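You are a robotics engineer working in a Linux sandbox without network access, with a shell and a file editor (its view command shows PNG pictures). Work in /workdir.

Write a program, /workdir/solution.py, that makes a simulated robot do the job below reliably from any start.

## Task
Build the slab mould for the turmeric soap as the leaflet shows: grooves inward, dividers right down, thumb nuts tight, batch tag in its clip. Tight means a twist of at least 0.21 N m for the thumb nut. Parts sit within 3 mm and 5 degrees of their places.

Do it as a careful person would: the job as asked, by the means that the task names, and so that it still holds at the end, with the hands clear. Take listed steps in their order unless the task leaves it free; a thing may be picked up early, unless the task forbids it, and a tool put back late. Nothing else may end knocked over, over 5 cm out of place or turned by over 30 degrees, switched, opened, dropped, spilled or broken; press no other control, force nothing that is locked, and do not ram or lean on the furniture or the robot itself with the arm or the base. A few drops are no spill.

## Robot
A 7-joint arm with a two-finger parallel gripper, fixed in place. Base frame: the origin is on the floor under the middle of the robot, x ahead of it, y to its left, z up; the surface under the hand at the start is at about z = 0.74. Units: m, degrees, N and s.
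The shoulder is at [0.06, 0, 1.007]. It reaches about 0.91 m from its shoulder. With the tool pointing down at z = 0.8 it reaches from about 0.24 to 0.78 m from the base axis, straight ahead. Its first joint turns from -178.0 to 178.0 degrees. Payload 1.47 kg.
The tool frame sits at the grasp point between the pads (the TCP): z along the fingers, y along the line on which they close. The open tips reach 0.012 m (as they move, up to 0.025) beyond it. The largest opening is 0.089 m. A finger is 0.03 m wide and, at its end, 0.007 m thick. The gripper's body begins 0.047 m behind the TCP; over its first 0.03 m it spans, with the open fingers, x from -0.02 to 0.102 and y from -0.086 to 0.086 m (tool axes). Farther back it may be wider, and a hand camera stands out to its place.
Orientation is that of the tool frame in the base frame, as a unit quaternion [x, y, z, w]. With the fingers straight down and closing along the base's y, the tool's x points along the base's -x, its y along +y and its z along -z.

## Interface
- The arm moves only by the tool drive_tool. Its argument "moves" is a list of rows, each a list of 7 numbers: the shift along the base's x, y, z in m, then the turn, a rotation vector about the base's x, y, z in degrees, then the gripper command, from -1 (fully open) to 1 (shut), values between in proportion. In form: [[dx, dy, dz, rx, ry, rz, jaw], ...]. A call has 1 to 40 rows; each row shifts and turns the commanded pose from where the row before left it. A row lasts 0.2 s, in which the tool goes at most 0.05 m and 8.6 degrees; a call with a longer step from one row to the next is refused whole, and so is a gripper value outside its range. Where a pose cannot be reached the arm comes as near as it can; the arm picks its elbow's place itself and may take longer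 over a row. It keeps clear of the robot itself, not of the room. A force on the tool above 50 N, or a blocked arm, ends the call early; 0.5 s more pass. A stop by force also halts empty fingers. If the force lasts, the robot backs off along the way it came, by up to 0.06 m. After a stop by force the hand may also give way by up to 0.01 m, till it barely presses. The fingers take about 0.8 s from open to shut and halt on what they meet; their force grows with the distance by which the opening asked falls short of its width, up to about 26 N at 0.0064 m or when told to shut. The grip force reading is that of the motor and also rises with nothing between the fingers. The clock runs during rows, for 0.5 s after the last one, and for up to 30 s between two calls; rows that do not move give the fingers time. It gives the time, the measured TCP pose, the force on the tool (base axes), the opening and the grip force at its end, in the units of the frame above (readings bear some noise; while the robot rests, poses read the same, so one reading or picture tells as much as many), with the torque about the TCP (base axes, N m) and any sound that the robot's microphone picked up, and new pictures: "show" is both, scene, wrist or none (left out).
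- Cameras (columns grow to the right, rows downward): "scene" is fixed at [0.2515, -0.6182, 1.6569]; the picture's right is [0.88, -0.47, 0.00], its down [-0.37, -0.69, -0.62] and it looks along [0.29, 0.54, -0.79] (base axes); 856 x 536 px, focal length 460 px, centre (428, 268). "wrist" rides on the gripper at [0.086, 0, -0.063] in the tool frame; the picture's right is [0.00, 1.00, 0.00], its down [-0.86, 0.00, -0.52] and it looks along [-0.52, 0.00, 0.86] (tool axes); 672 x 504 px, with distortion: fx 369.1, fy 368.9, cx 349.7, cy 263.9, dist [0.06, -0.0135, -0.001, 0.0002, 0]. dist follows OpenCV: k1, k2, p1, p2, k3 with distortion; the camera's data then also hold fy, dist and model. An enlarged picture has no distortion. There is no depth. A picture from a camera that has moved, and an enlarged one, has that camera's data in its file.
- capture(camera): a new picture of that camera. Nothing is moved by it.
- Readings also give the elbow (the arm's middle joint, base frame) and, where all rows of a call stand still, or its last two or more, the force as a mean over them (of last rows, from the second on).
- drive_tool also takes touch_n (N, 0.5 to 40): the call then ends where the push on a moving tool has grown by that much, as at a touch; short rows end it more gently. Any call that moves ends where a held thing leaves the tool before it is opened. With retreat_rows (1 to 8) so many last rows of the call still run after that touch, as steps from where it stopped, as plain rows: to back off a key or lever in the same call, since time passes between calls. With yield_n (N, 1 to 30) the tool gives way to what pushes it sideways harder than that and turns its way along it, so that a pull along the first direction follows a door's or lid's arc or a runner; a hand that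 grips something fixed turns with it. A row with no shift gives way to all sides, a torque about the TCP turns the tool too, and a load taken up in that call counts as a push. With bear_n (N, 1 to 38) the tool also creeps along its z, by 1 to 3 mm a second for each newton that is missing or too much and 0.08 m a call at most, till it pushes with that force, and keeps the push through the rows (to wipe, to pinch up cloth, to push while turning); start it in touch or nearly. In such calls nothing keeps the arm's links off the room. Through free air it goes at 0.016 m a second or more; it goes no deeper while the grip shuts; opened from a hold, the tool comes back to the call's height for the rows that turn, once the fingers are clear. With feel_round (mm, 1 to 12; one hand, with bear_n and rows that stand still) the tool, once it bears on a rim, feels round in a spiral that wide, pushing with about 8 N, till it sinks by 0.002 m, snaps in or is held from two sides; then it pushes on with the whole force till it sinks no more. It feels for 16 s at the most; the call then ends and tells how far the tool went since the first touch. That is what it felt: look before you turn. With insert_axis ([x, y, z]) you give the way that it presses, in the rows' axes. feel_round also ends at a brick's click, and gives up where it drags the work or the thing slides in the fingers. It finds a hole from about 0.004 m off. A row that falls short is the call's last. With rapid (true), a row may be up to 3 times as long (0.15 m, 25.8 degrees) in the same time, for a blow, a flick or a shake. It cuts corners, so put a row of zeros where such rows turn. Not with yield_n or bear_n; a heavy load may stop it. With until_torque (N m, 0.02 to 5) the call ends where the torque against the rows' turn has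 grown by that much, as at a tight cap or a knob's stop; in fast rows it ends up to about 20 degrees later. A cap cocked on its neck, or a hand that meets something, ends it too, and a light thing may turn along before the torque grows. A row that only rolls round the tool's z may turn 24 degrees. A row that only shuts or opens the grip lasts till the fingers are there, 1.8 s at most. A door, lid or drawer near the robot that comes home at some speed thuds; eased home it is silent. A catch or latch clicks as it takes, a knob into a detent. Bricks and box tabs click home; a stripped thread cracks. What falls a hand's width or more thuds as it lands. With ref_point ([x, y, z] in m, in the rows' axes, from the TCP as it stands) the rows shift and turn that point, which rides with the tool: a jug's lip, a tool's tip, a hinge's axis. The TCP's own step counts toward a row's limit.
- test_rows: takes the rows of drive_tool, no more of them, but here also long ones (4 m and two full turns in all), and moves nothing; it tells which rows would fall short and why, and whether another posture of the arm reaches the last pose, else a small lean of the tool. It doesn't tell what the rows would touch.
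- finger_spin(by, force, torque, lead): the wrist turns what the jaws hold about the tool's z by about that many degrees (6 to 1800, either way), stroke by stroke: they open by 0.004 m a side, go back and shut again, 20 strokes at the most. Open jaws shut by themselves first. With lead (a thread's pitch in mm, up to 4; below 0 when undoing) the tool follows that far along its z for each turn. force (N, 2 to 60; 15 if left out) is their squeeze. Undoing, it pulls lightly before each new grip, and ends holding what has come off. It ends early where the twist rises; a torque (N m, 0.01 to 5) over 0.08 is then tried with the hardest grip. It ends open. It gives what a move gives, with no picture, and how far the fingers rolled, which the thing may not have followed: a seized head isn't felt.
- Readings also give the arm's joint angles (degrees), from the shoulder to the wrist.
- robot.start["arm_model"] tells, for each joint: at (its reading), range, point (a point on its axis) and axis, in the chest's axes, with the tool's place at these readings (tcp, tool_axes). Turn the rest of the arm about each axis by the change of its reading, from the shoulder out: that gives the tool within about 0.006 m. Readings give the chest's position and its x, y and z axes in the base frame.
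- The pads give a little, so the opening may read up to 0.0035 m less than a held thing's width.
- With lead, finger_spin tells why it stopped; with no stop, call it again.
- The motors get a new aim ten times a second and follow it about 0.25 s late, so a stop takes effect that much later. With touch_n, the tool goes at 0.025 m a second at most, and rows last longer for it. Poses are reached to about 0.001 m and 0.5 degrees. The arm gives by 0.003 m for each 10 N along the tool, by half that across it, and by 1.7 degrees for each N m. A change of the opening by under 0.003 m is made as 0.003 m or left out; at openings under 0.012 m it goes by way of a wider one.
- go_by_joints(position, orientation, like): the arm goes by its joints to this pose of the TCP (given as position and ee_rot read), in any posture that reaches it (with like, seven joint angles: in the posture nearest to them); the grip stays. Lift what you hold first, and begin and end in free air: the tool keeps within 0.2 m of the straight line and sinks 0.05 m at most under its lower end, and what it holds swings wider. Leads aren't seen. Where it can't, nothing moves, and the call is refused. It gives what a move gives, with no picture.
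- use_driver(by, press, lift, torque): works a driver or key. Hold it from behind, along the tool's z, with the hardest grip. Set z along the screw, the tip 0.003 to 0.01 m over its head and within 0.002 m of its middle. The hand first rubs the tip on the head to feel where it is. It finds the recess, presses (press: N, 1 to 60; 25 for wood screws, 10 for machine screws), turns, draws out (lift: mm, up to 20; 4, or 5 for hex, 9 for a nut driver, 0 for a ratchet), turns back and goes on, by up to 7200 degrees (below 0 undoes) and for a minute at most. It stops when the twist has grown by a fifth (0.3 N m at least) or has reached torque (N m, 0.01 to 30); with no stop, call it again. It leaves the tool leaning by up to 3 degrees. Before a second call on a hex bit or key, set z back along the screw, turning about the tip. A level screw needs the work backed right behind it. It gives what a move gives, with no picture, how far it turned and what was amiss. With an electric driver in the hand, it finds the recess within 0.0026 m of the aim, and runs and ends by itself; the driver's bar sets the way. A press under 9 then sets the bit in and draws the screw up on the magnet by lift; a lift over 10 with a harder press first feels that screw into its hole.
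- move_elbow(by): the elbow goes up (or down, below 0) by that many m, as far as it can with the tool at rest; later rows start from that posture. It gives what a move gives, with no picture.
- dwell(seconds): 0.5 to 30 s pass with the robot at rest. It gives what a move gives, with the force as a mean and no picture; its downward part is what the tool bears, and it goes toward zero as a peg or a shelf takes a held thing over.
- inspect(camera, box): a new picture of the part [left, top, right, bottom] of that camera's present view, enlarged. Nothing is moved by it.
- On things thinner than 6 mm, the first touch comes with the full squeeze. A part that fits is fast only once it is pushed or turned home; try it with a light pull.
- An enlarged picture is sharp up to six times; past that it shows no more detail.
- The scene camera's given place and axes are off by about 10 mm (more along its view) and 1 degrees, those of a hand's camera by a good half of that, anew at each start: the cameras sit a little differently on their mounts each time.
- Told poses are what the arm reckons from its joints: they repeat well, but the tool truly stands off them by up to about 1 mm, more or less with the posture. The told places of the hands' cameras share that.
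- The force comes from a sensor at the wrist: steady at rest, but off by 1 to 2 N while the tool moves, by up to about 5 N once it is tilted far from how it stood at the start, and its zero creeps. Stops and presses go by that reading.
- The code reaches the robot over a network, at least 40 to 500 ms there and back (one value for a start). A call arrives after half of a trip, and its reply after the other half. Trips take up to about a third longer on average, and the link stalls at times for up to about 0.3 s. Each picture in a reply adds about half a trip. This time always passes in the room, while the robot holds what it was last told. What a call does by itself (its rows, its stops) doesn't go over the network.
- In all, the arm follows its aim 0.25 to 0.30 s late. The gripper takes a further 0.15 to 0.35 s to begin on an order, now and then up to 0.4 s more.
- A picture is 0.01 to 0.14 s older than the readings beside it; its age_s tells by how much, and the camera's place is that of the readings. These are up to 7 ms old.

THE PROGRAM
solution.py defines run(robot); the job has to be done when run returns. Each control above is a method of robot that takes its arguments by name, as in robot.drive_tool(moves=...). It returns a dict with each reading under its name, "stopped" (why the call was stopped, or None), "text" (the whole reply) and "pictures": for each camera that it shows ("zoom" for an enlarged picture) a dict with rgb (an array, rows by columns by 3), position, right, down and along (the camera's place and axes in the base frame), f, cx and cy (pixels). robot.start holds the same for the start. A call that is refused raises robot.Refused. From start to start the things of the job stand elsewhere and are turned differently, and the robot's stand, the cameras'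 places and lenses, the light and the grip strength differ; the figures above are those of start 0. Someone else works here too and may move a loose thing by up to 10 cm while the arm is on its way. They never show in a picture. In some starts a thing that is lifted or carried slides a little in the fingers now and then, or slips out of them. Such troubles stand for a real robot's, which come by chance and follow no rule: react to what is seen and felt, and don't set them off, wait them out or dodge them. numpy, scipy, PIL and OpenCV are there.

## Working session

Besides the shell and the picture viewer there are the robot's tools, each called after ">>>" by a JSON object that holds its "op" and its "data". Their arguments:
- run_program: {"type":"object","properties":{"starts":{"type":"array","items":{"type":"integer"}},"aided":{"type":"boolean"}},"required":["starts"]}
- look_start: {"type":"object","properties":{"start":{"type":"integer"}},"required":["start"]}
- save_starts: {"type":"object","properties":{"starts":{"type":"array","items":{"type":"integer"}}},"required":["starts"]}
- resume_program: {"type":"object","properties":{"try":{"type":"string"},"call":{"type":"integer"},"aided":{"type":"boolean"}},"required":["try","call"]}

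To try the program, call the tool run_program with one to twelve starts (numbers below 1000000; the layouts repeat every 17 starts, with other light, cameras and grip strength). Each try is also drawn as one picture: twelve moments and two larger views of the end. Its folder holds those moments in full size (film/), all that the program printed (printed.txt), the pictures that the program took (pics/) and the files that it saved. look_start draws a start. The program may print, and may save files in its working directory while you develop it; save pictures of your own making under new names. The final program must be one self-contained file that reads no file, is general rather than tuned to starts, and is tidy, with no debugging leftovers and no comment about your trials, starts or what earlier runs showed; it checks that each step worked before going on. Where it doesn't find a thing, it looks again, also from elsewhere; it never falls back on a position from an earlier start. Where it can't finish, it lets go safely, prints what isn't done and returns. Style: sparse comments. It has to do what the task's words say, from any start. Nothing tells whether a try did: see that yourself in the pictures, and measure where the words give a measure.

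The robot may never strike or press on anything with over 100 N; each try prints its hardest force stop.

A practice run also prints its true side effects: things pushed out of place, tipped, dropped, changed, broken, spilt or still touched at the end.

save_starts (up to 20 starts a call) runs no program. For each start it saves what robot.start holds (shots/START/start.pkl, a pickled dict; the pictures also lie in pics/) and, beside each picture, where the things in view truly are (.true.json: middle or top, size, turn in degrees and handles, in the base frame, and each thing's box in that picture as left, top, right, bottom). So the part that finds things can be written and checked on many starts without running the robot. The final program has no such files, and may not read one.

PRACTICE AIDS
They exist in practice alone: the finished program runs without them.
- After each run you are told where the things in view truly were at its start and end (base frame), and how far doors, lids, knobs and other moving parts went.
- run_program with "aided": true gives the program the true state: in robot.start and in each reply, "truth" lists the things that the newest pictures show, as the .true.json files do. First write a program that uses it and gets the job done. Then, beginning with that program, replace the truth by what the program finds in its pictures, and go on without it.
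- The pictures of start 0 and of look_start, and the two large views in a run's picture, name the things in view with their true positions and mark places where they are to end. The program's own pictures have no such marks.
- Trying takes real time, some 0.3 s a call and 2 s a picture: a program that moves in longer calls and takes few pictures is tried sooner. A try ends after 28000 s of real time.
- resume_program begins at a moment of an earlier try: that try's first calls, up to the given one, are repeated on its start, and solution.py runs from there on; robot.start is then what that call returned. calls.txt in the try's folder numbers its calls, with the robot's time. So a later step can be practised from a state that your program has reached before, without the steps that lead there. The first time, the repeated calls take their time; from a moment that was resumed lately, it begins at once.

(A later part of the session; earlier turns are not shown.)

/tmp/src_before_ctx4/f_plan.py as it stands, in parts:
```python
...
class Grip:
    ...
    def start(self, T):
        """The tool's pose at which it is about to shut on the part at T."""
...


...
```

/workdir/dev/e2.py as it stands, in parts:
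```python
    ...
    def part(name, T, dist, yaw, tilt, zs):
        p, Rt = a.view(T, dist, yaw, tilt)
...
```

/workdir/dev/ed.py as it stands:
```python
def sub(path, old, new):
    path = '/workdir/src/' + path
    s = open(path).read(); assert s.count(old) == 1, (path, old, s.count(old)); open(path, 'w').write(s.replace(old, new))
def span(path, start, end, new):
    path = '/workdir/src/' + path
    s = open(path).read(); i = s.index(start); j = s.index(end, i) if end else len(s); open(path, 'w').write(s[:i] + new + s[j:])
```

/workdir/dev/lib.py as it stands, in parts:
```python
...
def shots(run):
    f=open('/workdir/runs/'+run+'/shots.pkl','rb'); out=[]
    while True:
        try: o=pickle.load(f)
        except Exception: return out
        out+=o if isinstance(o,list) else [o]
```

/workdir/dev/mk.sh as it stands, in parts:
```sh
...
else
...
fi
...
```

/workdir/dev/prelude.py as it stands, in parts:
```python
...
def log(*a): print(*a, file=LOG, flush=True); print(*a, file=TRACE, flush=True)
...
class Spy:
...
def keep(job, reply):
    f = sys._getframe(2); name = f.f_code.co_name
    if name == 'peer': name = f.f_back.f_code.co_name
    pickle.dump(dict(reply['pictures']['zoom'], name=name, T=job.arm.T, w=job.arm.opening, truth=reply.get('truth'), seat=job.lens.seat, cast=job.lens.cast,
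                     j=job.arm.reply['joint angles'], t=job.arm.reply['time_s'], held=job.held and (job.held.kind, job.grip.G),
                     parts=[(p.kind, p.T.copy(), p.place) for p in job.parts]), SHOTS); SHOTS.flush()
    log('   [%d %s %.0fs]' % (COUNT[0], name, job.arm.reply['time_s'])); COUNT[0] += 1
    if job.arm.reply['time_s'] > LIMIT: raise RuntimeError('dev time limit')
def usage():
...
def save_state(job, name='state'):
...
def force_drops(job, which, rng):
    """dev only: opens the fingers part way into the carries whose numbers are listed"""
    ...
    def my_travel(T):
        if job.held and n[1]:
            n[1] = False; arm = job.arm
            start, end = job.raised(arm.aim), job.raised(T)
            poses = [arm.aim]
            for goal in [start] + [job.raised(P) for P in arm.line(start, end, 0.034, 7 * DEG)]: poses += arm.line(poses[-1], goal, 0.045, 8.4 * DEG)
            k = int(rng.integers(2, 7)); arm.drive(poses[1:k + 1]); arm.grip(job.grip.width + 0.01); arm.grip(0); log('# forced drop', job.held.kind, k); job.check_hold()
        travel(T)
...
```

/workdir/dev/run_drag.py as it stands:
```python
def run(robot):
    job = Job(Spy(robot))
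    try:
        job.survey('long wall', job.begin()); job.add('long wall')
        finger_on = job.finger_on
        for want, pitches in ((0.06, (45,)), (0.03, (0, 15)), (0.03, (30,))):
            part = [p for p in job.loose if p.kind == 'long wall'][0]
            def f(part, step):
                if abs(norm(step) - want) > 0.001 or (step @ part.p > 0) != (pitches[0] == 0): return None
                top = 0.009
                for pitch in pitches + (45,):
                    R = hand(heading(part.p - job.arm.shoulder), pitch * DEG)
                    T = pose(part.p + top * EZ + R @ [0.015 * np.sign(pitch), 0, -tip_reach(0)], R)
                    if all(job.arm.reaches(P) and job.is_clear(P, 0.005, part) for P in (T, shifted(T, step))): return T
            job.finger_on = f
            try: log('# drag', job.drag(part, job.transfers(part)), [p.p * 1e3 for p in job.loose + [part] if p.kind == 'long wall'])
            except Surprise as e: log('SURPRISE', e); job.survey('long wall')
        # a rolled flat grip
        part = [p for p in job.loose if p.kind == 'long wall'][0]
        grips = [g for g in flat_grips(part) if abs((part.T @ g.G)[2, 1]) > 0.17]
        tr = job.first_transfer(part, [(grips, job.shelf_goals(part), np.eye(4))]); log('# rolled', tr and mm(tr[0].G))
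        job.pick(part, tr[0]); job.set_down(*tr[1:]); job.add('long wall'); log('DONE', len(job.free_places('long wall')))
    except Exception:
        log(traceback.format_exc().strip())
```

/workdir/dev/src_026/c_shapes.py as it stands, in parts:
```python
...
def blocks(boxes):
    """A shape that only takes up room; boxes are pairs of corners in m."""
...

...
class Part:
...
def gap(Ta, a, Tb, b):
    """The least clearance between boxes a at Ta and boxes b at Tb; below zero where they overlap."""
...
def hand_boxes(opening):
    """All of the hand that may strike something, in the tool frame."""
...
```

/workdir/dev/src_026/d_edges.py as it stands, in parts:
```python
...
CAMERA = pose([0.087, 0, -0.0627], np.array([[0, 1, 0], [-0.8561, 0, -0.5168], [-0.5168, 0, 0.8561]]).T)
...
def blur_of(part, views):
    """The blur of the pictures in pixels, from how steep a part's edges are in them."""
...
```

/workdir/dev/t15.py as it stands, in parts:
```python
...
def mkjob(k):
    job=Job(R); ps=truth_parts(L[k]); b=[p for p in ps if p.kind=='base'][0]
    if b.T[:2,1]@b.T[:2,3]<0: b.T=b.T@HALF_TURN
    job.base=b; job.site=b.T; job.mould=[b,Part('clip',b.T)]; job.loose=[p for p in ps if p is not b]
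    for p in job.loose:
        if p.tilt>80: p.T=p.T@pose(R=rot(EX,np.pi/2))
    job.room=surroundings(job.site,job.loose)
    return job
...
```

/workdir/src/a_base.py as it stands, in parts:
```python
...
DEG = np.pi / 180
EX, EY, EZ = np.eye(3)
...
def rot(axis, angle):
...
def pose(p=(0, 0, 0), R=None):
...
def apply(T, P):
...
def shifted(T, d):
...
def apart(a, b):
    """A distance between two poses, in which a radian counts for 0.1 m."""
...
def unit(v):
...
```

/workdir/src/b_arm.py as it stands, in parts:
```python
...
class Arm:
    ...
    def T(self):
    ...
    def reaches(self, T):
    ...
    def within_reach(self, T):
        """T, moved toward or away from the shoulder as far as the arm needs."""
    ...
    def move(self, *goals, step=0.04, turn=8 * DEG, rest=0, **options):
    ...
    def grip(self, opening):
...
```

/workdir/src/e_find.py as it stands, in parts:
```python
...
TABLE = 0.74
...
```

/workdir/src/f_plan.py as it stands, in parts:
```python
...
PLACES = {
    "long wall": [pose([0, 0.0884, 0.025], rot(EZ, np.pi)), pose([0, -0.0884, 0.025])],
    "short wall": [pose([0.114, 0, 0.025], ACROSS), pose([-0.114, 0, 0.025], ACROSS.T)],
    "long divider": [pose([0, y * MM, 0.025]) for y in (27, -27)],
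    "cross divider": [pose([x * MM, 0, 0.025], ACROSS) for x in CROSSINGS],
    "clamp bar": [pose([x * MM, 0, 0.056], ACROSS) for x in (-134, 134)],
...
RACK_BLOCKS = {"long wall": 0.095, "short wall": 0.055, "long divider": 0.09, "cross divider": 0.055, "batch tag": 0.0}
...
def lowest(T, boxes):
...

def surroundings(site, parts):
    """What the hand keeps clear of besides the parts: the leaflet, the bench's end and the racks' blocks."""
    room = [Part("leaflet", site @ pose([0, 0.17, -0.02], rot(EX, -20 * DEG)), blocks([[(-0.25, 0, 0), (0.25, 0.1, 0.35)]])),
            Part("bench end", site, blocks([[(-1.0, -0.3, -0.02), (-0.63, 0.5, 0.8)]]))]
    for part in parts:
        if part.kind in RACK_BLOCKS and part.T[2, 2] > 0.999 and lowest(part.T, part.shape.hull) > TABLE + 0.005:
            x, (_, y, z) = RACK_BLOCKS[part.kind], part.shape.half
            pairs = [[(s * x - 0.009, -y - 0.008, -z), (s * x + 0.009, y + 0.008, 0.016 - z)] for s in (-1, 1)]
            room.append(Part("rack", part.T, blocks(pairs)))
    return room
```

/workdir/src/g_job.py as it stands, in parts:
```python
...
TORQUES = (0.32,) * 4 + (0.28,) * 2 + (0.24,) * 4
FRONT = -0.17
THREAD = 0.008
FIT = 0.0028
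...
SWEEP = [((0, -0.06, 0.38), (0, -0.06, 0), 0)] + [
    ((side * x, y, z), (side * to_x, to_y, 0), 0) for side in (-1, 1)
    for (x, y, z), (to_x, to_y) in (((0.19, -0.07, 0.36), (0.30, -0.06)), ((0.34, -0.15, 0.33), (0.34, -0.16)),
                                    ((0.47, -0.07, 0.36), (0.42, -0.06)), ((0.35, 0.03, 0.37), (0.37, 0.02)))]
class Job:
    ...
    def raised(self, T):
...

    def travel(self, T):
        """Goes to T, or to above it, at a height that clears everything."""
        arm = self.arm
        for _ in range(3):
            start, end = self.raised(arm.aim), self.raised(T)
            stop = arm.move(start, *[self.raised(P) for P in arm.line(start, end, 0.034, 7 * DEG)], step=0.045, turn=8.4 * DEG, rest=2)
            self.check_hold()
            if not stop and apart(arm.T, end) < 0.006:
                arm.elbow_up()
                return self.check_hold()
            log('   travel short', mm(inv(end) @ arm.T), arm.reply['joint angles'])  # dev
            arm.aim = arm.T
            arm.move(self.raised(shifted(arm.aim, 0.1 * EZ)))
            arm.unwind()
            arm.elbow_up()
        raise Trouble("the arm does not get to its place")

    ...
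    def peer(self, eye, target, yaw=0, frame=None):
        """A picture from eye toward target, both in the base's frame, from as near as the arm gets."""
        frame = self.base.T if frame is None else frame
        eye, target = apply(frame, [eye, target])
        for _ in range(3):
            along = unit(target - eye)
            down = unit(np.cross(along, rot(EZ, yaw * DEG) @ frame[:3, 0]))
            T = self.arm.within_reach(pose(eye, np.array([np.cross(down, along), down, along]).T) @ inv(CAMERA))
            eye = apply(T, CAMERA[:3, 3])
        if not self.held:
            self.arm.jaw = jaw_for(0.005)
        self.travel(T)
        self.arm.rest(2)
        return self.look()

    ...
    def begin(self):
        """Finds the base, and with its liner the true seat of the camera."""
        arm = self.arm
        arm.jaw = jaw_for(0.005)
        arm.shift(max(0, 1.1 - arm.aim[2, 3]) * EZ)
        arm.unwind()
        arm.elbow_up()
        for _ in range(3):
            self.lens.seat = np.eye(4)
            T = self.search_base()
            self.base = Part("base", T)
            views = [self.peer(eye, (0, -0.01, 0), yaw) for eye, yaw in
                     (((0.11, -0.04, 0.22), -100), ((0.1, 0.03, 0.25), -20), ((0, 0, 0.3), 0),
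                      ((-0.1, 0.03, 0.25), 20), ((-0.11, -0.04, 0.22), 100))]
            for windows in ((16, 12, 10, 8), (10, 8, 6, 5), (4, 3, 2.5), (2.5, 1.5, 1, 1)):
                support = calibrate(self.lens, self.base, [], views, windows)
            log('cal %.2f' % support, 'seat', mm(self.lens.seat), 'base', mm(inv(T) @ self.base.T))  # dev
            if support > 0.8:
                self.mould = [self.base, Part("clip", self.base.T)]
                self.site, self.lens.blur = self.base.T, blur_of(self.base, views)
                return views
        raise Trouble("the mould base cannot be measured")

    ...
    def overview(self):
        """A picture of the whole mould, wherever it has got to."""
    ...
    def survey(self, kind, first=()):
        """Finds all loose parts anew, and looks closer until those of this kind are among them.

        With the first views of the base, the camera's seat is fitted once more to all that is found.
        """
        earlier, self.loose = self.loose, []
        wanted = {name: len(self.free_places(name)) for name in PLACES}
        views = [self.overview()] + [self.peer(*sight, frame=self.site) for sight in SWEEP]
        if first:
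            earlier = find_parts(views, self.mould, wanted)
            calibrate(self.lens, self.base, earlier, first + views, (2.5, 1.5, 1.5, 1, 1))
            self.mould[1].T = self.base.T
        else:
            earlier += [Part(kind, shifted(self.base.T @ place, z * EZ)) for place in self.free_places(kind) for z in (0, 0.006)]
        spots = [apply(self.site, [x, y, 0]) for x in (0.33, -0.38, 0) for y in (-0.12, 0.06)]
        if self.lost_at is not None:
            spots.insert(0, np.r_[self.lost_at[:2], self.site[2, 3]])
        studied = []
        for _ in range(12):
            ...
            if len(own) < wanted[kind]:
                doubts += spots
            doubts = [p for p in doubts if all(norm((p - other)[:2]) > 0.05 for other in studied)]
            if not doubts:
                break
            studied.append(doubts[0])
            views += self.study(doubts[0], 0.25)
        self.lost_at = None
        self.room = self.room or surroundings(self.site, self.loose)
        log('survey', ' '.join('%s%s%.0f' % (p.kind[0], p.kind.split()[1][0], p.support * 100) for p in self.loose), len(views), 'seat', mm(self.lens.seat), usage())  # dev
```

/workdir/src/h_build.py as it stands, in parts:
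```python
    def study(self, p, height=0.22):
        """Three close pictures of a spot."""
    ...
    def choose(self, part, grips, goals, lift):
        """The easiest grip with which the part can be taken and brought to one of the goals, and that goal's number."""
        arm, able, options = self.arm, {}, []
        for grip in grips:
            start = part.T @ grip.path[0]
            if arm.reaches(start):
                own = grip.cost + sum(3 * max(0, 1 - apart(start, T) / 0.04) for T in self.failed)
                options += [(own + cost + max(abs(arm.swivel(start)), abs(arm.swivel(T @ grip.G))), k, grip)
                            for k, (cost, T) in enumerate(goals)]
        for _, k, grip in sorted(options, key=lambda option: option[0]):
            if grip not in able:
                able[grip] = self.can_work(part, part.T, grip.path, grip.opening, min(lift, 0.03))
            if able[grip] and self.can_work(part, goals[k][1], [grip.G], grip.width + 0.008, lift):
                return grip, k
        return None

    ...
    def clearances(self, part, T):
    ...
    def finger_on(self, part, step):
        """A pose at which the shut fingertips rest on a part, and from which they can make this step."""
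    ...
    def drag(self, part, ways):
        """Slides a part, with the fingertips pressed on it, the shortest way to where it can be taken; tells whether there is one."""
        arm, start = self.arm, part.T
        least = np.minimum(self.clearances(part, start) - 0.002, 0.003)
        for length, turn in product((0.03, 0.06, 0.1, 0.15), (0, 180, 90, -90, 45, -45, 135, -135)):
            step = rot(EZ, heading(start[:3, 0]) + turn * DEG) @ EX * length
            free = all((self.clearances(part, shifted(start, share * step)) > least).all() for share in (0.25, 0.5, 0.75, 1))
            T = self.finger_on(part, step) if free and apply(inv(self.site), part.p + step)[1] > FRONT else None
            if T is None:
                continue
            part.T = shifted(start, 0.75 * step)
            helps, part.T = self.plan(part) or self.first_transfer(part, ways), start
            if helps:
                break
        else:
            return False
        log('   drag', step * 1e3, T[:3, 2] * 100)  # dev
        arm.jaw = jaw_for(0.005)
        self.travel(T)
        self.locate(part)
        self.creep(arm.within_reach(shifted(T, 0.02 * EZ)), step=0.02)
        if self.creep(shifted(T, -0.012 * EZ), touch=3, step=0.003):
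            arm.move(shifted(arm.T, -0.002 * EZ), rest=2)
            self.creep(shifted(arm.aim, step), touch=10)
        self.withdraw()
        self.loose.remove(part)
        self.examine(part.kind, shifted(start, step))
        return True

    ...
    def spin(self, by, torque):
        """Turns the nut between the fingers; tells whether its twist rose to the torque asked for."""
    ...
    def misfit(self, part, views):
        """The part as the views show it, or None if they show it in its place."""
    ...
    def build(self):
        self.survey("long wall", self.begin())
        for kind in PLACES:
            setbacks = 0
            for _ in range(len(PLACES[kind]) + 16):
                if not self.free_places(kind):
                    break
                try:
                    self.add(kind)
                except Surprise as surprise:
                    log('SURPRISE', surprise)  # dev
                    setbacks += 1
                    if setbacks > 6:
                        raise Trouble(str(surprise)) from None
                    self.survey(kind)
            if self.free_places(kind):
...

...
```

```bash
cd /workdir && for s in 11 4; do awk '/shelves/{f=1} f' runs/030_start$s/trace.txt | grep -v -E "^ +\[|peer<|register|lower|stop:|travel<|refused|shelves" | sed -E 's/stopped in row.*/STOP/; s/yaw [-0-9.]+ //; s/M \[[^]]*\]//' | cut -c1-150 | tail -42; done
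```

```text
   drag [-60.   -1.5   0. ] [ 47.3  52.6 -70.7]
   locate 0.98 110 [-0.  -0.  -0.1 -0.  -0.  -0. ]
@105 197s creep<drag [611.4 611.7 806.1] tilt [26.6 30. ] F [-0.2 -0.2  0.2]  w 4.8  
@106 199s creep<drag [611.7 611.7 785.9] tilt [26.6 30. ] F [-0.4 -0.3  1. ]  w 4.8 STOP
@107 201s drag<run [612.5 612.  785.7] tilt [26.7 30.1] F [-1.  -0.4  2.8]  w 4.4  
@108 204s creep<drag [553.6 609.6 786. ] tilt [26.5 30.1] F [0.9 0.  3.3]  w 4.8  
@109 206s withdraw<drag [526.9 581.3 822.8] tilt [26.3 29.9] F [-0.1 -0.2  0.2]  w 4.8  
   examined 0.95 [11.9  0.5  2.9 -0.  -0.5 -0. ] [  -0.3 -100.     0.6]
# drag True [array([567.1, 619.4, 748.5]), array([615.2, 617.6, 749.1])]
   drag [30.  1.  0.] [ 44.8  54.7 -70.7]
   locate 0.98 111 [-0.9 -0.1  0.6 -0.  -0.1 -0. ]
@124 233s creep<drag [562.7 613.6 805.8] tilt [25.5 31.5] F [-0.4 -0.1  0.5]  w 4.8  
@125 236s creep<drag [562.8 613.9 785.9] tilt [25.5 31.5] F [-0.7 -0.4  1.2]  w 4.4 STOP
@126 237s drag<run [563.2 613.7 785.7] tilt [25.7 31.5] F [-0.7 -0.7  3. ]  w 2.8  
@127 239s creep<drag [593.  614.9 786. ] tilt [25.5 31.6] F [-0.6 -0.5  4. ]  w 3.2  
@128 240s withdraw<drag [568.6 584.  821.6] tilt [25.5 31.5] F [-0.1 -0.2  0. ]  w 4.8  
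   examined 0.93 [-3.8  0.4 -0.3  0.2  0.  -0. ] [  -0.2 -100.     0.9]
# drag True [array([593.3, 620. , 748.1]), array([566.2, 620. , 748.6])]
   drag [-30.  -1.   0.] [ 32.6  37.9 -86.6]
   locate 0.87 172 [ 0.1 -0.3  0.2 -0.  -0.1 -0. ]
@142 265s creep<drag [593.5 620.6 805.8] tilt [18.6 21.9] F [-0.1 -0.5  0.2]  w 4.8  
@143 268s creep<drag [593.6 620.8 786.5] tilt [18.5 21.7] F [-0.8 -0.2  1.2]  w 4.8 STOP
@144 269s drag<run [593.8 621.1 786.5] tilt [18.6 21.9] F [-0.6 -0.2  2.9]  w 4.8  
@145 271s creep<drag [564.3 621.  786.6] tilt [18.7 21.9] F [1.5 0.  3.7]  w 4.4  
@146 273s withdraw<drag [545.8 599.4 831.9] tilt [18.6 21.8] F [-0.3 -0.4 -0.1]  w 4.8  
   examined 0.94 [13.7 -0.9 -0.1 -0.3 -0.3  0.1] [  -0.3 -100.     0.4]
# drag True [array([577. , 619.4, 749.1]), array([593.4, 620.2, 748.4])]
# rolled [ -5.5 -22.4  -7.1 -75.2  17.  -13.3]
   locate 0.97 202 [ 0.4 -0.  -0.3  0.  -0.1 -0. ]
@159 294s pick<run [560.  601.1 897.7] tilt [18.9 14.1] F [ 0.1 -0.2  0.4]  w 64.0  
@160 298s creep<pick [559.4 601.4 808.2] tilt [18.9 14.1] F [-0.2  0.1  0.3]  w 64.0  
@161 300s creep<pick [571.1 610.4 780. ] tilt [18.8 14. ] F [-0.6 -0.7  1.3]  w 64.4 STOP
@162 302s withdraw<pick [553.3 597.5 830. ] tilt [18.9 14.1] F [-0.1 -0.1  0.5]  w 64.0  
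Traceback (most recent call last):
  File "harness", line 94, in run
  File "solution.py", line 1470, in pick
    raise Surprise("the fingers met something")
<run_path>.Surprise: the fingers met something
   drag [-60.    1.8   0. ] [ 51.   49.  -70.7]
   locate 0.98 188 [-0.2 -0.2 -0.2 -0.   0.  -0. ]
@107 223s creep<drag [600.7 520.2 805.9] tilt [29.3 27.8] F [ 1.8 -0.4  0.1]  w 4.8  
@108 226s creep<drag [601.3 520.  786.4] tilt [29.3 27.8] F [ 1.8 -0.5  0.8]  w 4.8 STOP
@109 227s drag<run [601.3 520.2 786.3] tilt [29.2 27.9] F [ 1.4 -0.8  2.9]  w 3.1  
@110 231s creep<drag [541.7 522.2 786.2] tilt [29.3 27.8] F [3.2 0.6 3.4]  w 4.8  
@111 232s withdraw<drag [512.3 495.2 823.6] tilt [29.2 27.6] F [ 1.7 -0.2 -0.2]  w 4.8  
   examined 0.94 [  16.8   -0.4   -2.6    0.  -179.8   -0.3] [ -0.  100.    0.4]
# drag True [array([563.1, 528.8, 749.2]), array([606. , 525.2, 749.4])]
   drag [30.  -0.8  0. ] [ 48.7  51.2 -70.7]
   locate 0.98 194 [ 0.2 -0.   0.1  0.   0.  -0. ]
@125 259s creep<drag [558.1 523.6 806. ] tilt [28.  29.2] F [ 1.7 -0.5  0.3]  w 4.8  
@126 261s creep<drag [558.8 523.3 786.4] tilt [28.1 29.1] F [ 1.8 -0.8  0.9]  w 4.8 STOP
@127 263s drag<run [558.8 523.5 786.4] tilt [28.1 29.2] F [ 1.2 -1.2  3. ]  w 4.8  
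@128 265s creep<drag [589.3 522.3 786.1] tilt [28.1 29.2] F [ 1.4 -0.8  3.7]  w 4.8  
@129 267s withdraw<drag [562.  494.  823.2] tilt [28.1 29.1] F [ 2.1 -0.7  0. ]  w 4.8  
   examined 0.93 [-0.2  0.1 -0.6  0.  -0.1 -0. ] [ -0.  100.    0.3]
# drag True [array([593.3, 527.4, 749.3]), array([562.9, 528.9, 749.1])]
   drag [-30.    0.8   0. ] [ 35.5  35.2 -86.6]
   locate 0.94 275 [ 0.2 -0.1 -0.1  0.   0.1 -0. ]
@144 294s creep<drag [594.  527.8 807.3] tilt [20.3 20.2] F [ 1.4 -0.3  0.1]  w 4.8  
@145 297s creep<drag [594.  527.5 787.2] tilt [20.3 20.2] F [ 1.3 -0.3  0.7]  w 4.8 STOP
@146 298s drag<run [594.2 527.7 787.2] tilt [20.4 20.2] F [ 0.9 -0.8  2.7]  w 4.8  
@147 301s creep<drag [563.9 529.3 787.2] tilt [20.5 20.4] F [2.4 0.7 3.4]  w 4.8  
@148 303s withdraw<drag [543.7 508.8 832.9] tilt [20.3 20.2] F [ 1.5 -0.2  0. ]  w 4.8  
   examined 0.93 [-9.4  0.1  3.4 -0.1  0.3  0. ] [  0.  100.    0.4]
# drag True [array([572.8, 531.4, 749.4]), array([593.1, 527.3, 749.2])]
# rolled [  -0.    18.8   -6.2    0.   110.8 -141.9]
   locate 0.96 282 [ 0.  -0.1 -0.5  0.  -0.   0. ]
@162 325s pick<run [572.1 514.9 893.6] tilt [ 0.2 14.1] F [ 0.7 -0.1 -0.2]  w 64.1  
@163 330s creep<pick [571.9 514.5 806.4] tilt [ 0.2 14.1] F [ 0.4 -0.2 -0.1]  w 64.1  
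@164 332s creep<pick [573.7 523.3 776.5] tilt [ 0.2 14.1] F [ 0.6 -0.1  0. ]  w 64.1 STOP
@165 334s withdraw<pick [572.6 509.1 829.3] tilt [ 0.2 14.1] F [ 0.4 -0.3 -0.4]  w 64.1  
Traceback (most recent call last):
  File "harness", line 94, in run
  File "solution.py", line 1470, in pick
    raise Surprise("the fingers met something")
<run_path>.Surprise: the fingers met something
```

```bash
cd /workdir && python - <<'EOF'
import sys; sys.path.insert(0,'dev')
from ed import *
sub('h_build.py','arm.move(shifted(arm.T, -0.002 * EZ), rest=2)','arm.move(shifted(arm.T, -0.0035 * EZ), rest=2)')
sub('h_build.py','''            if arm.reaches(start):
                own = grip.cost + sum(3 * max(0, 1 - apart(start, T) / 0.04) for T in self.failed)
                options += [(own + cost + max(''','''            failures = sum(max(0, 1 - apart(start, T) / 0.06) for T in self.failed)
            if arm.reaches(start) and failures < 1.2:
                options += [(grip.cost + 3 * failures + cost + max(''')
p='/workdir/dev/run_drag.py'; s=open(p).read()
s=s.replace("((0.06, (45,)), (0.03, (0, 15)), (0.03, (30,)))","((0.06, (45,)), (0.03, (0, 15)))")
s=s.replace("                top = 0.009\n","                if pitches[0] == 0 and abs(unit(step) @ part.T[:3, 0]) > 0.3: return None\n                top = 0.009\n")
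open(p,'w').write(s)
EOF
dev/mk.sh drag
```

```text
built 1937
```

>>> {"op": "run_program", "data": {"starts": [11,4], "aided": true}}

```text
start 11: the program ran to its end; ended at 359 s after 191 calls; force stops 0; side effects: none; picture: runs/031_start11/film.png
truly, at the start (base frame, m): mould base middle [0.583, 0.11, 0.786], turned -88.0 degrees; short mould wall middle [0.661, -0.284, 0.773], turned -1.0 degrees; long divider middle [0.592, 0.459, 0.773], turned 0.0 degrees; clamp bar middle [0.592, 0.377, 0.754], turned -90.0 degrees; long mould wall middle [0.616, 0.617, 0.749], turned 1.0 degrees; long mould wall middle [0.592, 0.503, 0.773], turned -180.0 degrees; long divider middle [0.592, 0.421, 0.773], turned 0.0 degrees; clamp bar middle [0.593, 0.329, 0.754], turned -90.0 degrees; short mould wall middle [0.66, -0.33, 0.773], turned -1.0 degrees; cross divider middle [0.665, -0.117, 0.773], turned -1.0 degrees; cross divider middle [0.664, -0.158, 0.773], turned -1.0 degrees; cross divider middle [0.663, -0.199, 0.773], turned -1.0 degrees; batch tag middle [0.495, -0.325, 0.789], turned -1.0 degrees; cross divider middle [0.662, -0.24, 0.773], turned -1.0 degrees; thumb nut middle [0.53, -0.113, 0.756], turned -91.0 degrees; thumb nut middle [0.416, -0.132, 0.748], turned -158.0 degrees
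truly, at the end (base frame, m): mould base middle [0.583, 0.11, 0.786], turned -88.0 degrees; short mould wall middle [0.661, -0.284, 0.773], turned -1.0 degrees; long divider middle [0.592, 0.459, 0.773], turned 0.0 degrees; clamp bar middle [0.592, 0.377, 0.754], turned -90.0 degrees; long mould wall middle [0.495, 0.108, 0.785], turned -88.0 degrees; long mould wall middle [0.672, 0.113, 0.785], turned 92.0 degrees; long divider middle [0.592, 0.421, 0.773], turned 0.0 degrees; clamp bar middle [0.593, 0.329, 0.754], turned -90.0 degrees; short mould wall middle [0.66, -0.33, 0.773], turned -1.0 degrees; cross divider middle [0.665, -0.117, 0.773], turned -1.0 degrees; cross divider middle [0.664, -0.158, 0.773], turned -1.0 degrees; cross divider middle [0.663, -0.199, 0.773], turned -1.0 degrees; batch tag middle [0.495, -0.325, 0.789], turned -1.0 degrees; cross divider middle [0.662, -0.24, 0.773], turned -1.0 degrees; thumb nut middle [0.53, -0.113, 0.756], turned -91.0 degrees; thumb nut middle [0.416, -0.132, 0.748], turned -158.0 degrees

start 4: the program ran to its end; ended at 283 s after 139 calls; force stops 2, the hardest at 50 N; side effects: none; picture: runs/031_start4/film.png
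truly, at the start (base frame, m): mould base middle [0.578, -0.003, 0.786], turned -93.0 degrees; short mould wall middle [0.648, -0.394, 0.773], turned -2.0 degrees; long divider middle [0.564, 0.369, 0.773], turned 0.0 degrees; clamp bar middle [0.564, 0.287, 0.754], turned -90.0 degrees; long mould wall middle [0.564, 0.463, 0.773], turned -180.0 degrees; long mould wall middle [0.606, 0.525, 0.749], turned 178.0 degrees; long divider middle [0.564, 0.331, 0.773], turned 0.0 degrees; clamp bar middle [0.564, 0.239, 0.754], turned -90.0 degrees; short mould wall middle [0.646, -0.44, 0.773], turned -2.0 degrees; cross divider middle [0.655, -0.228, 0.773], turned -2.0 degrees; cross divider middle [0.653, -0.269, 0.773], turned -2.0 degrees; cross divider middle [0.651, -0.31, 0.773], turned -2.0 degrees; batch tag middle [0.481, -0.433, 0.789], turned -2.0 degrees; cross divider middle [0.65, -0.351, 0.773], turned -2.0 degrees; thumb nut middle [0.539, -0.231, 0.756], turned -27.0 degrees; thumb nut middle [0.473, -0.272, 0.756], turned -92.0 degrees
truly, at the end (base frame, m): mould base middle [0.578, -0.003, 0.786], turned -93.0 degrees; short mould wall middle [0.648, -0.394, 0.773], turned -2.0 degrees; long divider middle [0.564, 0.369, 0.773], turned 0.0 degrees; clamp bar middle [0.564, 0.287, 0.754], turned -90.0 degrees; long mould wall middle [0.666, -0.007, 0.785], turned 87.0 degrees; long mould wall middle [0.56, 0.554, 0.749], turned 169.0 degrees; long divider middle [0.564, 0.331, 0.773], turned 0.0 degrees; clamp bar middle [0.564, 0.239, 0.754], turned -90.0 degrees; short mould wall middle [0.646, -0.44, 0.773], turned -2.0 degrees; cross divider middle [0.655, -0.228, 0.773], turned -2.0 degrees; cross divider middle [0.653, -0.269, 0.773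], turned -2.0 degrees; cross divider middle [0.651, -0.31, 0.773], turned -2.0 degrees; batch tag middle [0.481, -0.433, 0.789], turned -2.0 degrees; cross divider middle [0.65, -0.351, 0.773], turned -2.0 degrees; thumb nut middle [0.539, -0.231, 0.756], turned -27.0 degrees; thumb nut middle [0.473, -0.272, 0.756], turned -92.0 degrees
```

```bash
cd /workdir && for s in 11 4; do awk '/shelves/{f=1} f' runs/031_start$s/trace.txt | grep -v -E "^ +\[|peer<|register|lower|stop:|travel<|refused|shelves|withdraw|mould" | sed -E 's/stopped in row.*/STOP/; s/yaw [-0-9.]+ //; s/M \[[^]]*\]//' | cut -c1-130 | grep -E -v "^@.*(hover|release|rest<|sink|unwind)" | tail -36; done
```

```text
@124 235s creep<drag [561.6 612.9 785.9] tilt [25.6 31.4] F [-0.1 -0.4  1. ]  w 4.8 STOP
@125 236s drag<run [561.8 613.2 785.8] tilt [25.7 31.5] F [-1.  -1.9  4.2]  w 4.0  
@126 239s creep<drag [562.2 643.1 785.8] tilt [25.9 31.3] F [-0.2 -2.2  4.4]  w 4.4  
   examined 0.91 [ 2.6 -0.2 -3.4  0.   0.6 -0.1] [  -0.3 -100.     0.5]
# drag True [array([567. , 644.7, 748.9]), array([565.3, 617.9, 748.7])]
# rolled [ -7.9 -23.1  -7.2 -74.4  23.7 -18.5]
   locate 0.98 192 [-0.3 -0.1 -0.3  0.  -0.  -0. ]
@139 260s pick<run [540.4 628.8 897. ] tilt [26.4 12.9] F [-0.2 -0.2  0.5]  w 64.0  
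@140 264s creep<pick [541.1 628.3 805.8] tilt [26.4 12.9] F [-0.2  0.   0.5]  w 64.0  
@141 267s creep<pick [558.2 637.7 772.8] tilt [26.4 12.9] F [-1.5 -0.5  3.3]  w 64.4  
@142 268s creep<pick [558.5 637.9 772.8] tilt [26.3 12.9] F [-0.5 -0.5  1.3]  w 64.4 STOP
@143 269s pick<run [558.4 639.  775.9] tilt [26.2 12.5] F [ 0.1 -0.4  0.2]  w 64.0  
@144 271s grip<pick<run [558.  638.6 775.5] tilt [26.1 12.6] F [-0.4 -0.1  0.5]  w 51.6  
   gripped 51.6 short 3.9
   in hand [65.5] 0.66 [ 0.1  0.7  0.4  0.   0.1 -0.2]
@146 273s creep<pick [558.7 639.  806. ] tilt [26.1 12.6] F [-0.3 -0.3 -1.5]  w 51.6  
@148 282s creep<set_down [546.4 158.  842.2] tilt [36.9 13.7] F [-0.6 -0.2 -1.1]  w 51.6  
@149 285s creep<set_down [546.1 158.4 818. ] tilt [37.  13.6] F [-1.4 -0.2  0.3]  w 51.6 STOP
   examined 0.90 [ 0.1 -0.1 -0.2  0.8 -0.3  0.1] [ 24.2 -97.    1.1]
# long wall [-55.  -20.2  33.6] [ 24.2 -97.    1.1] cost 1.92 G [ 0.   0.  31.8] z [   0.   -0. -100.] 307s
   locate 0.97 184 [-0.7 -0.1 -0.4 -0.   0.  -0. ]
@166 312s pick<add [550.7 211.1 904.4] tilt [ 10.7 -43.2] F [0.  0.1 0.7]  w 46.4  
@167 316s creep<pick [550.6 211.4 827.2] tilt [ 10.7 -43.2] F [0.2 0.3 0.7]  w 46.4  
@168 319s creep<pick [558.1 181.3 801.9] tilt [ 10.7 -43.2] F [0.2 0.4 1. ]  w 46.4  
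@169 321s grip<pick<add [557.2 183.7 808.4] tilt [ 10.5 -43.7] F [-4.8  1.1 10.7]  w 30.8  
@170 325s pick<add [552.5 175.9 827.2] tilt [ 10.8 -43.2] F [-0.2 -0.1 -1. ]  w 18.0  
   gripped 18.0 short 0.0
   in hand [58.6 68.2 58.7 73.2] 0.80 [ 2.5  0.   7.5  0.   0.3 -0. ]
@172 328s creep<pick [552.9 176.1 856.9] tilt [ 10.8 -43.2] F [-0.1  0.  -1.1]  w 18.0  
   in hand [83.  85.5 60.3 15.8 20.7] 0.91 [-0.1 -0.3  0.8  0.  -0.7 -0. ]
   load -0.2 -0.03
   in hand [88.9 83.2 78.7 17.9 23.3] 0.89 [-0.   0.  -0.1  0.   0.  -0. ]
   left 67.5
   left -0.1
   check 0.95 656 [-0.  -0.2 -0.6  0.1  0.1  0. ]
DONE 0
   drag [-60.    1.9   0. ] [ 51.   49.  -70.7]
   locate 0.98 188 [ 0.3 -0.2  0.   0.   0.1  0. ]
@107 224s creep<drag [599.8 520.2 807. ] tilt [29.2 28.1] F [ 1.9 -0.4  0.3]  w 4.8  
@108 226s creep<drag [600.2 520.  786.4] tilt [29.2 28.1] F [ 1.9 -0.2  0.6]  w 4.8 STOP
@109 228s drag<run [600.  519.9 786.3] tilt [29.4 28.2] F [ 2.1 -0.2  3.2]  w 4.8  
@110 231s creep<drag [539.5 522.7 786.3] tilt [29.4 28.2] F [ 2.3 -0.1  4. ]  w 4.8  
   examined 0.88 [-10.3   0.5   0.   -0.    1.    0. ] [  0.1 100.    0.2]
# drag True [array([556.5, 526.6, 749.7]), array([605.8, 525.1, 749. ])]
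   drag [ 0.4 30.   0. ] [ 48.5  51.5 -70.7]
   locate 0.98 190 [ 0.4 -0.4 -0.1  0.   0.   0. ]
@125 259s creep<drag [552.1 521.1 807. ] tilt [27.9 29.5] F [ 1.9 -0.4  0.3]  w 4.8  
@126 262s creep<drag [552.1 521.  786.3] tilt [27.8 29.4] F [ 1.9 -0.5  0.3]  w 4.8 STOP
@127 263s drag<run [552.8 521.1 786.3] tilt [27.9 29.6] F [ 0.9 -1.6  4.1]  w 4.3  
@128 266s creep<drag [554.1 550.5 786.2] tilt [28.1 29.5] F [ 2.2 -1.8  5.3]  w 3.6  
   travel short [-1.9  5.6  0.2  0.9  2.5  1.4] [42.3, 43.9, 19.2, 73.7, -35.9, 50.1, 22.0]
   travel short [ 18.4  22.  -63.3   2.7   6.4  -5.3] [54.3, 36.1, 0.3, 75.1, -15.9, 47.3, 3.2]
   travel short [  33.7   36.1 -112.9    2.2    5.4   -3. ] [54.7, 36.0, 0.6, 66.2, -15.3, 57.1, 3.9]
Traceback (most recent call last):
  File "harness", line 89, in run
  File "solution.py", line 1599, in drag
    self.examine(part.kind, shifted(start, step))
    ~~~~~~~~~~~~^^^^^^^^^^^^^^^^^^^^^^^^^^^^^^^^^
  File "solution.py", line 1353, in examine
    part = measure(kind, [T], self.study(T[:3, 3]), self.parts)
                              ~~~~~~~~~~^^^^^^^^^^
  File "solution.py", line 1349, in study
    return [self.peer(spot + [x, y, height], spot - 0.02 * EY, yaw, self.site) for x, y, yaw in CLOSE]
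            ~~~~~~~~~^^^^^^^^^^^^^^^^^^^^^^^^^^^^^^^^^^^^^^^^^^^^^^^^^^^^^^^^^
  File "solution.py", line 1247, in peer
    self.travel(T)
    ~~~~~~~~~~~^^^
  File "solution.py", line 1202, in travel
    raise Trouble("the arm does not get to its place")
<run_path>.Trouble: the arm does not get to its place
```

```bash
cd /workdir && tail -32 runs/031_start4/trace.txt | grep "^@" | sed -E 's/stopped in row/STOP/' | cut -c1-170; ls runs/031_start4/film; python - <<'EOF'
import cv2,glob,numpy as np
fs=sorted(glob.glob('/workdir/runs/031_start4/film/*.png'))[-2:]
cv2.imwrite('/tmp/m.png',np.hstack([cv2.imread(f) for f in fs]))
EOF
```

```text
@130 270s travel<peer [508.7 569.3 895.2] tilt [21.4  6.8] yaw -39.9 F [ -2.7 -15.7   1.3] M [179. -23.   4.] w 4.8  
@131 271s travel<peer [509.9 565.5 984.7] tilt [20.4  4.7] yaw -39.8 F [ -0.1 -16.1  -8.8] M [ 99.  18. -23.] w 4.8  
@132 272s unwind<travel<peer [525.3 556.5 991. ] tilt [20.   5.3] yaw -27.9 F [ 13.8 -23.9  -3.3] M [ 212.  146. -127.] w 4.8  
@133 274s elbow_up<travel<peer<study [517.8 559.5 991. ] tilt [20.4  7.3] yaw -27.0 F [  7.4 -13.6  -3.6] M [109.  87. -52.] w 4.8  
@134 275s travel<peer [509.1 570.6 963.8] tilt [21.8 11. ] yaw -32.7 F [ 1.  -1.5  0.5] M [ 9. 18.  7.] w 4.8 STOP 4: the force on the tool passed its limit at  
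@135 277s travel<peer [ 510.2  569.3 1064.8] tilt [21.7 10.3] yaw -32.8 F [ 1.4 -3.1  0.5] M [39. 17.  1.] w 4.8  
@136 278s unwind<travel<peer [ 509.9  570.2 1064.3] tilt [21.6 10.5] yaw -33.1 F [-0.1 -3.3 -0.3] M [36.  0. 14.] w 4.8  
@137 279s travel<peer [ 510.1  570.4 1017.6] tilt [21.9  9.9] yaw -35.2 F [ 0.8 -0.8  0.3] M [10. 12.  6.] w 4.8 STOP 4: the force on the tool passed its limit at  
@138 282s travel<peer [ 502.3  557.5 1115.3] tilt [21.8  9.4] yaw -35.2 F [ 1.4 -0.2  0.3] M [ 0. 21.  4.] w 4.8  
@139 283s unwind<travel<peer [ 502.3  557.5 1116.6] tilt [21.8  9.4] yaw -35.2 F [ 1.3 -0.3  0.1] M [ 2. 18.  4.] w 4.8  
00_0s.png
01_16s.png
02_34s.png
03_56s.png
04_73s.png
05_85s.png
06_104s.png
07_156s.png
08_186s.png
09_224s.png
10_250s.png
11_283s.png
```

View /tmp/m.png

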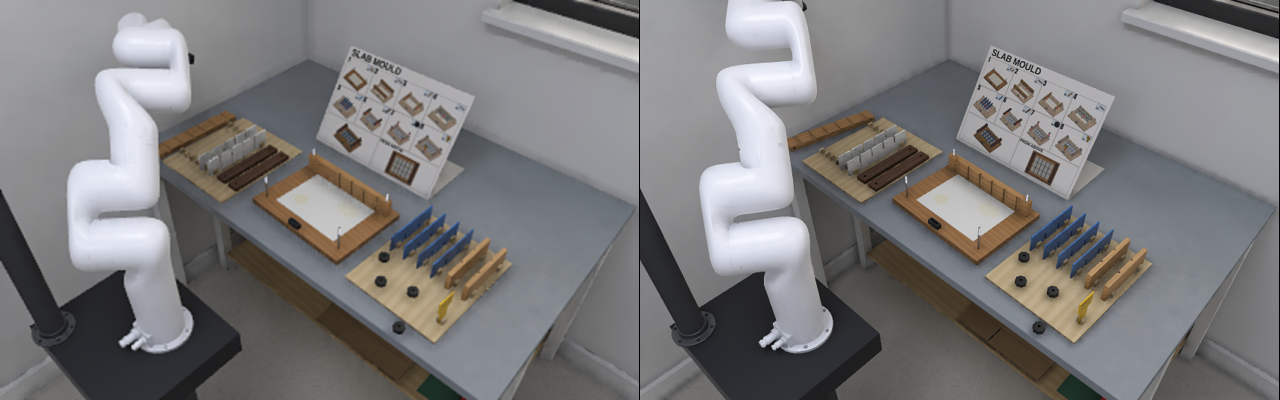

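```bash
cd /workdir && python - <<'EOF'
import sys; sys.path.insert(0,'dev')
from ed import *
span('f_plan.py','def surroundings(',None,'''def furniture(site):
    """The leaflet behind the base, and the room's wall at the bench's end."""
    return [Part("leaflet", site @ pose([0, 0.17, -0.02], rot(EX, -20 * DEG)), blocks([[(-0.25, 0, 0), (0.25, 0.1, 0.35)]])),
            Part("bench end", site, blocks([[(-1.0, -0.3, -0.02), (-0.63, 0.5, 0.8)]]))]


def racks(parts):
    """The blocks between which parts stand on the boards."""
    found = []
    for part in parts:
        if part.kind in RACK_BLOCKS and part.T[2, 2] > 0.999 and lowest(part.T, part.shape.hull) > TABLE + 0.005:
            x, (_, y, z) = RACK_BLOCKS[part.kind], part.shape.half
            pairs = [[(s * x - 0.009, -y - 0.008, -z), (s * x + 0.009, y + 0.008, 0.016 - z)] for s in (-1, 1)]
            found.append(Part("rack", part.T, blocks(pairs)))
    return found
''')
sub('g_job.py','''        self.room = self.room or surroundings(self.site, self.loose)
''','''        if first:
            self.room += racks(self.loose)
''')
sub('g_job.py','''                self.site, self.lens.blur = self.base.T, blur_of(self.base, views)
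''','''                self.site, self.room, self.lens.blur = self.base.T, furniture(self.base.T), blur_of(self.base, views)
''')
sub('g_job.py','''            T = self.arm.within_reach(pose(eye, np.array([np.cross(down, along), down, along]).T) @ inv(CAMERA))
''','''            T = self.arm.within_reach(self.off_furniture(pose(eye, np.array([np.cross(down, along), down, along]).T) @ inv(CAMERA)))
''')
sub('g_job.py','''    def travel(self, T):''','''    def off_furniture(self, T):
        for thing, away in zip(self.room, (-EY, EX)):
            while gap(T, hand_boxes(0.005), thing.T, thing.shape.hull) < 0.005:
                T = shifted(T, self.site[:3, :3] @ away * 0.005)
        return T

    def travel(self, T):''')
sub('g_job.py','''            arm.move(self.raised(shifted(arm.aim, 0.1 * EZ)))
''','''            arm.move(self.raised(shifted(arm.aim, 0.1 * EZ - 0.07 * unit(arm.aim[:3, 3] * [1, 1, 0]))))
''')
sub('g_job.py','FRONT = -0.17\n','BENCH_CORNER = np.array([-0.53, -0.13])\n')
sub('h_build.py','''            T = self.finger_on(part, step) if free and apply(inv(self.site), part.p + step)[1] > FRONT else None
''','''            T = self.finger_on(part, step) if free and (apply(inv(self.site), part.p + step)[:2] > bounds).all() else None
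''')
sub('h_build.py','''        least = np.minimum(self.clearances(part, start) - 0.002, 0.003)
''','''        least = np.minimum(self.clearances(part, start) - 0.002, 0.003)
        bounds = np.minimum(apply(inv(self.site), part.p)[:2] - 0.008, BENCH_CORNER)
''')
sub('h_build.py','''            for _ in range(len(PLACES[kind]) + 16):''','''            for _ in range(len(PLACES[kind]) + 20):''')
sub('h_build.py','if setbacks > 6:','if setbacks > 8:')
EOF
sed -i 's/job.room=surroundings(job.site,job.loose)/job.room=furniture(job.site)+racks(job.loose)/' dev/t15.py
cat > /tmp/c.py <<'EOF'
import sys; sys.path.insert(0,'/workdir/dev')
from t15 import *
for k in (0,4,7,14):
    job=mkjob(k); out=[]
    job.travel=lambda T: out.append(T); job.arm.rest=lambda n: None; job.look=lambda: None
    for room in (job.room,[]):
        job.room=room
        for s in SWEEP: job.peer(*s,frame=job.site)
        job.study(apply(job.site,[-0.53,0,0])); job.study(apply(job.site,[0,0.12,0]))
        for x,y in ((.134,.088),(-.134,.088),(0,.088)):
            top=np.array([x,y,.07]); side=1 if x>=0 else -1
            job.peer(top + [-0.08 * side, 0.08, 0.2], top + [0.025 * side, -0.025, 0], 45 * side)
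    n=len(out)//2; print(k,[int(1e3*norm(a[:3,3]-b[:3,3])) for a,b in zip(out[:n],out[n:])])
EOF
python /tmp/c.py
cat > dev/run_drop.py <<'EOF'
def run(robot):
    job = Job(Spy(robot)); rng = np.random.default_rng(int(abs(robot.start['position'][0]) * 1e4 + robot.start['pictures']['wrist']['rgb'].sum()))
    global LIMIT; LIMIT = 3300
    force_drops(job, [(k, int(rng.integers(1, len(PLACES[k]) + 1))) for k in PLACES], rng)
    add = job.add
    def my_add(kind):
        save_state(job, 's%d' % job.robot.n); add(kind)
    job.add = my_add
    job.spin = lambda by, torque, spin=job.spin: spin(200, torque) or True
    job.misfit = lambda part, views, misfit=job.misfit: None if part.kind == 'thumb nut' else misfit(part, views)
    try:
        job.build(); job.overview(); log('DONE %.0fs' % job.arm.reply['time_s'], usage())
    except Exception:
        log(traceback.format_exc().strip())
EOF
python - <<'EOF'
p='/workdir/dev/prelude.py'; s=open(p).read()
s=s.replace("pickle.dump(dict(reply['pictures']['zoom'], name=name,","z = reply['pictures']['zoom']\n    pickle.dump(dict(z, rgb=cv2.imencode('.jpg', np.asarray(z['rgb'], np.uint8), [cv2.IMWRITE_JPEG_QUALITY, 96, cv2.IMWRITE_JPEG_SAMPLING_FACTOR, cv2.IMWRITE_JPEG_SAMPLING_FACTOR_444])[1], name=name,")
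s=s.replace("k = int(rng.integers(2, 7))","k = int(rng.integers(3, 8))")
open(p,'w').write(s)
p='/workdir/dev/lib.py'; s=open(p).read()
s=s.replace("        out+=o if isinstance(o,list) else [o]","        if np.ndim(o['rgb'])<3: o['rgb']=cv2.imdecode(o['rgb'],1)\n        out.append(o)")
open(p,'w').write(s)
EOF
dev/mk.sh drop
```

```text
0 [0, 0, 0, 0, 0, 0, 0, 0, 0, 20, 0, 0, 0, 0, 0, 0, 0, 0]
4 [0, 0, 0, 0, 0, 0, 0, 0, 0, 20, 0, 0, 0, 0, 0, 0, 0, 0]
7 [0, 0, 0, 0, 0, 0, 0, 0, 0, 20, 0, 0, 0, 0, 0, 0, 0, 0]
14 [0, 0, 0, 0, 0, 0, 0, 0, 0, 8, 0, 0, 0, 0, 0, 0, 0, 0]
built 1950
```

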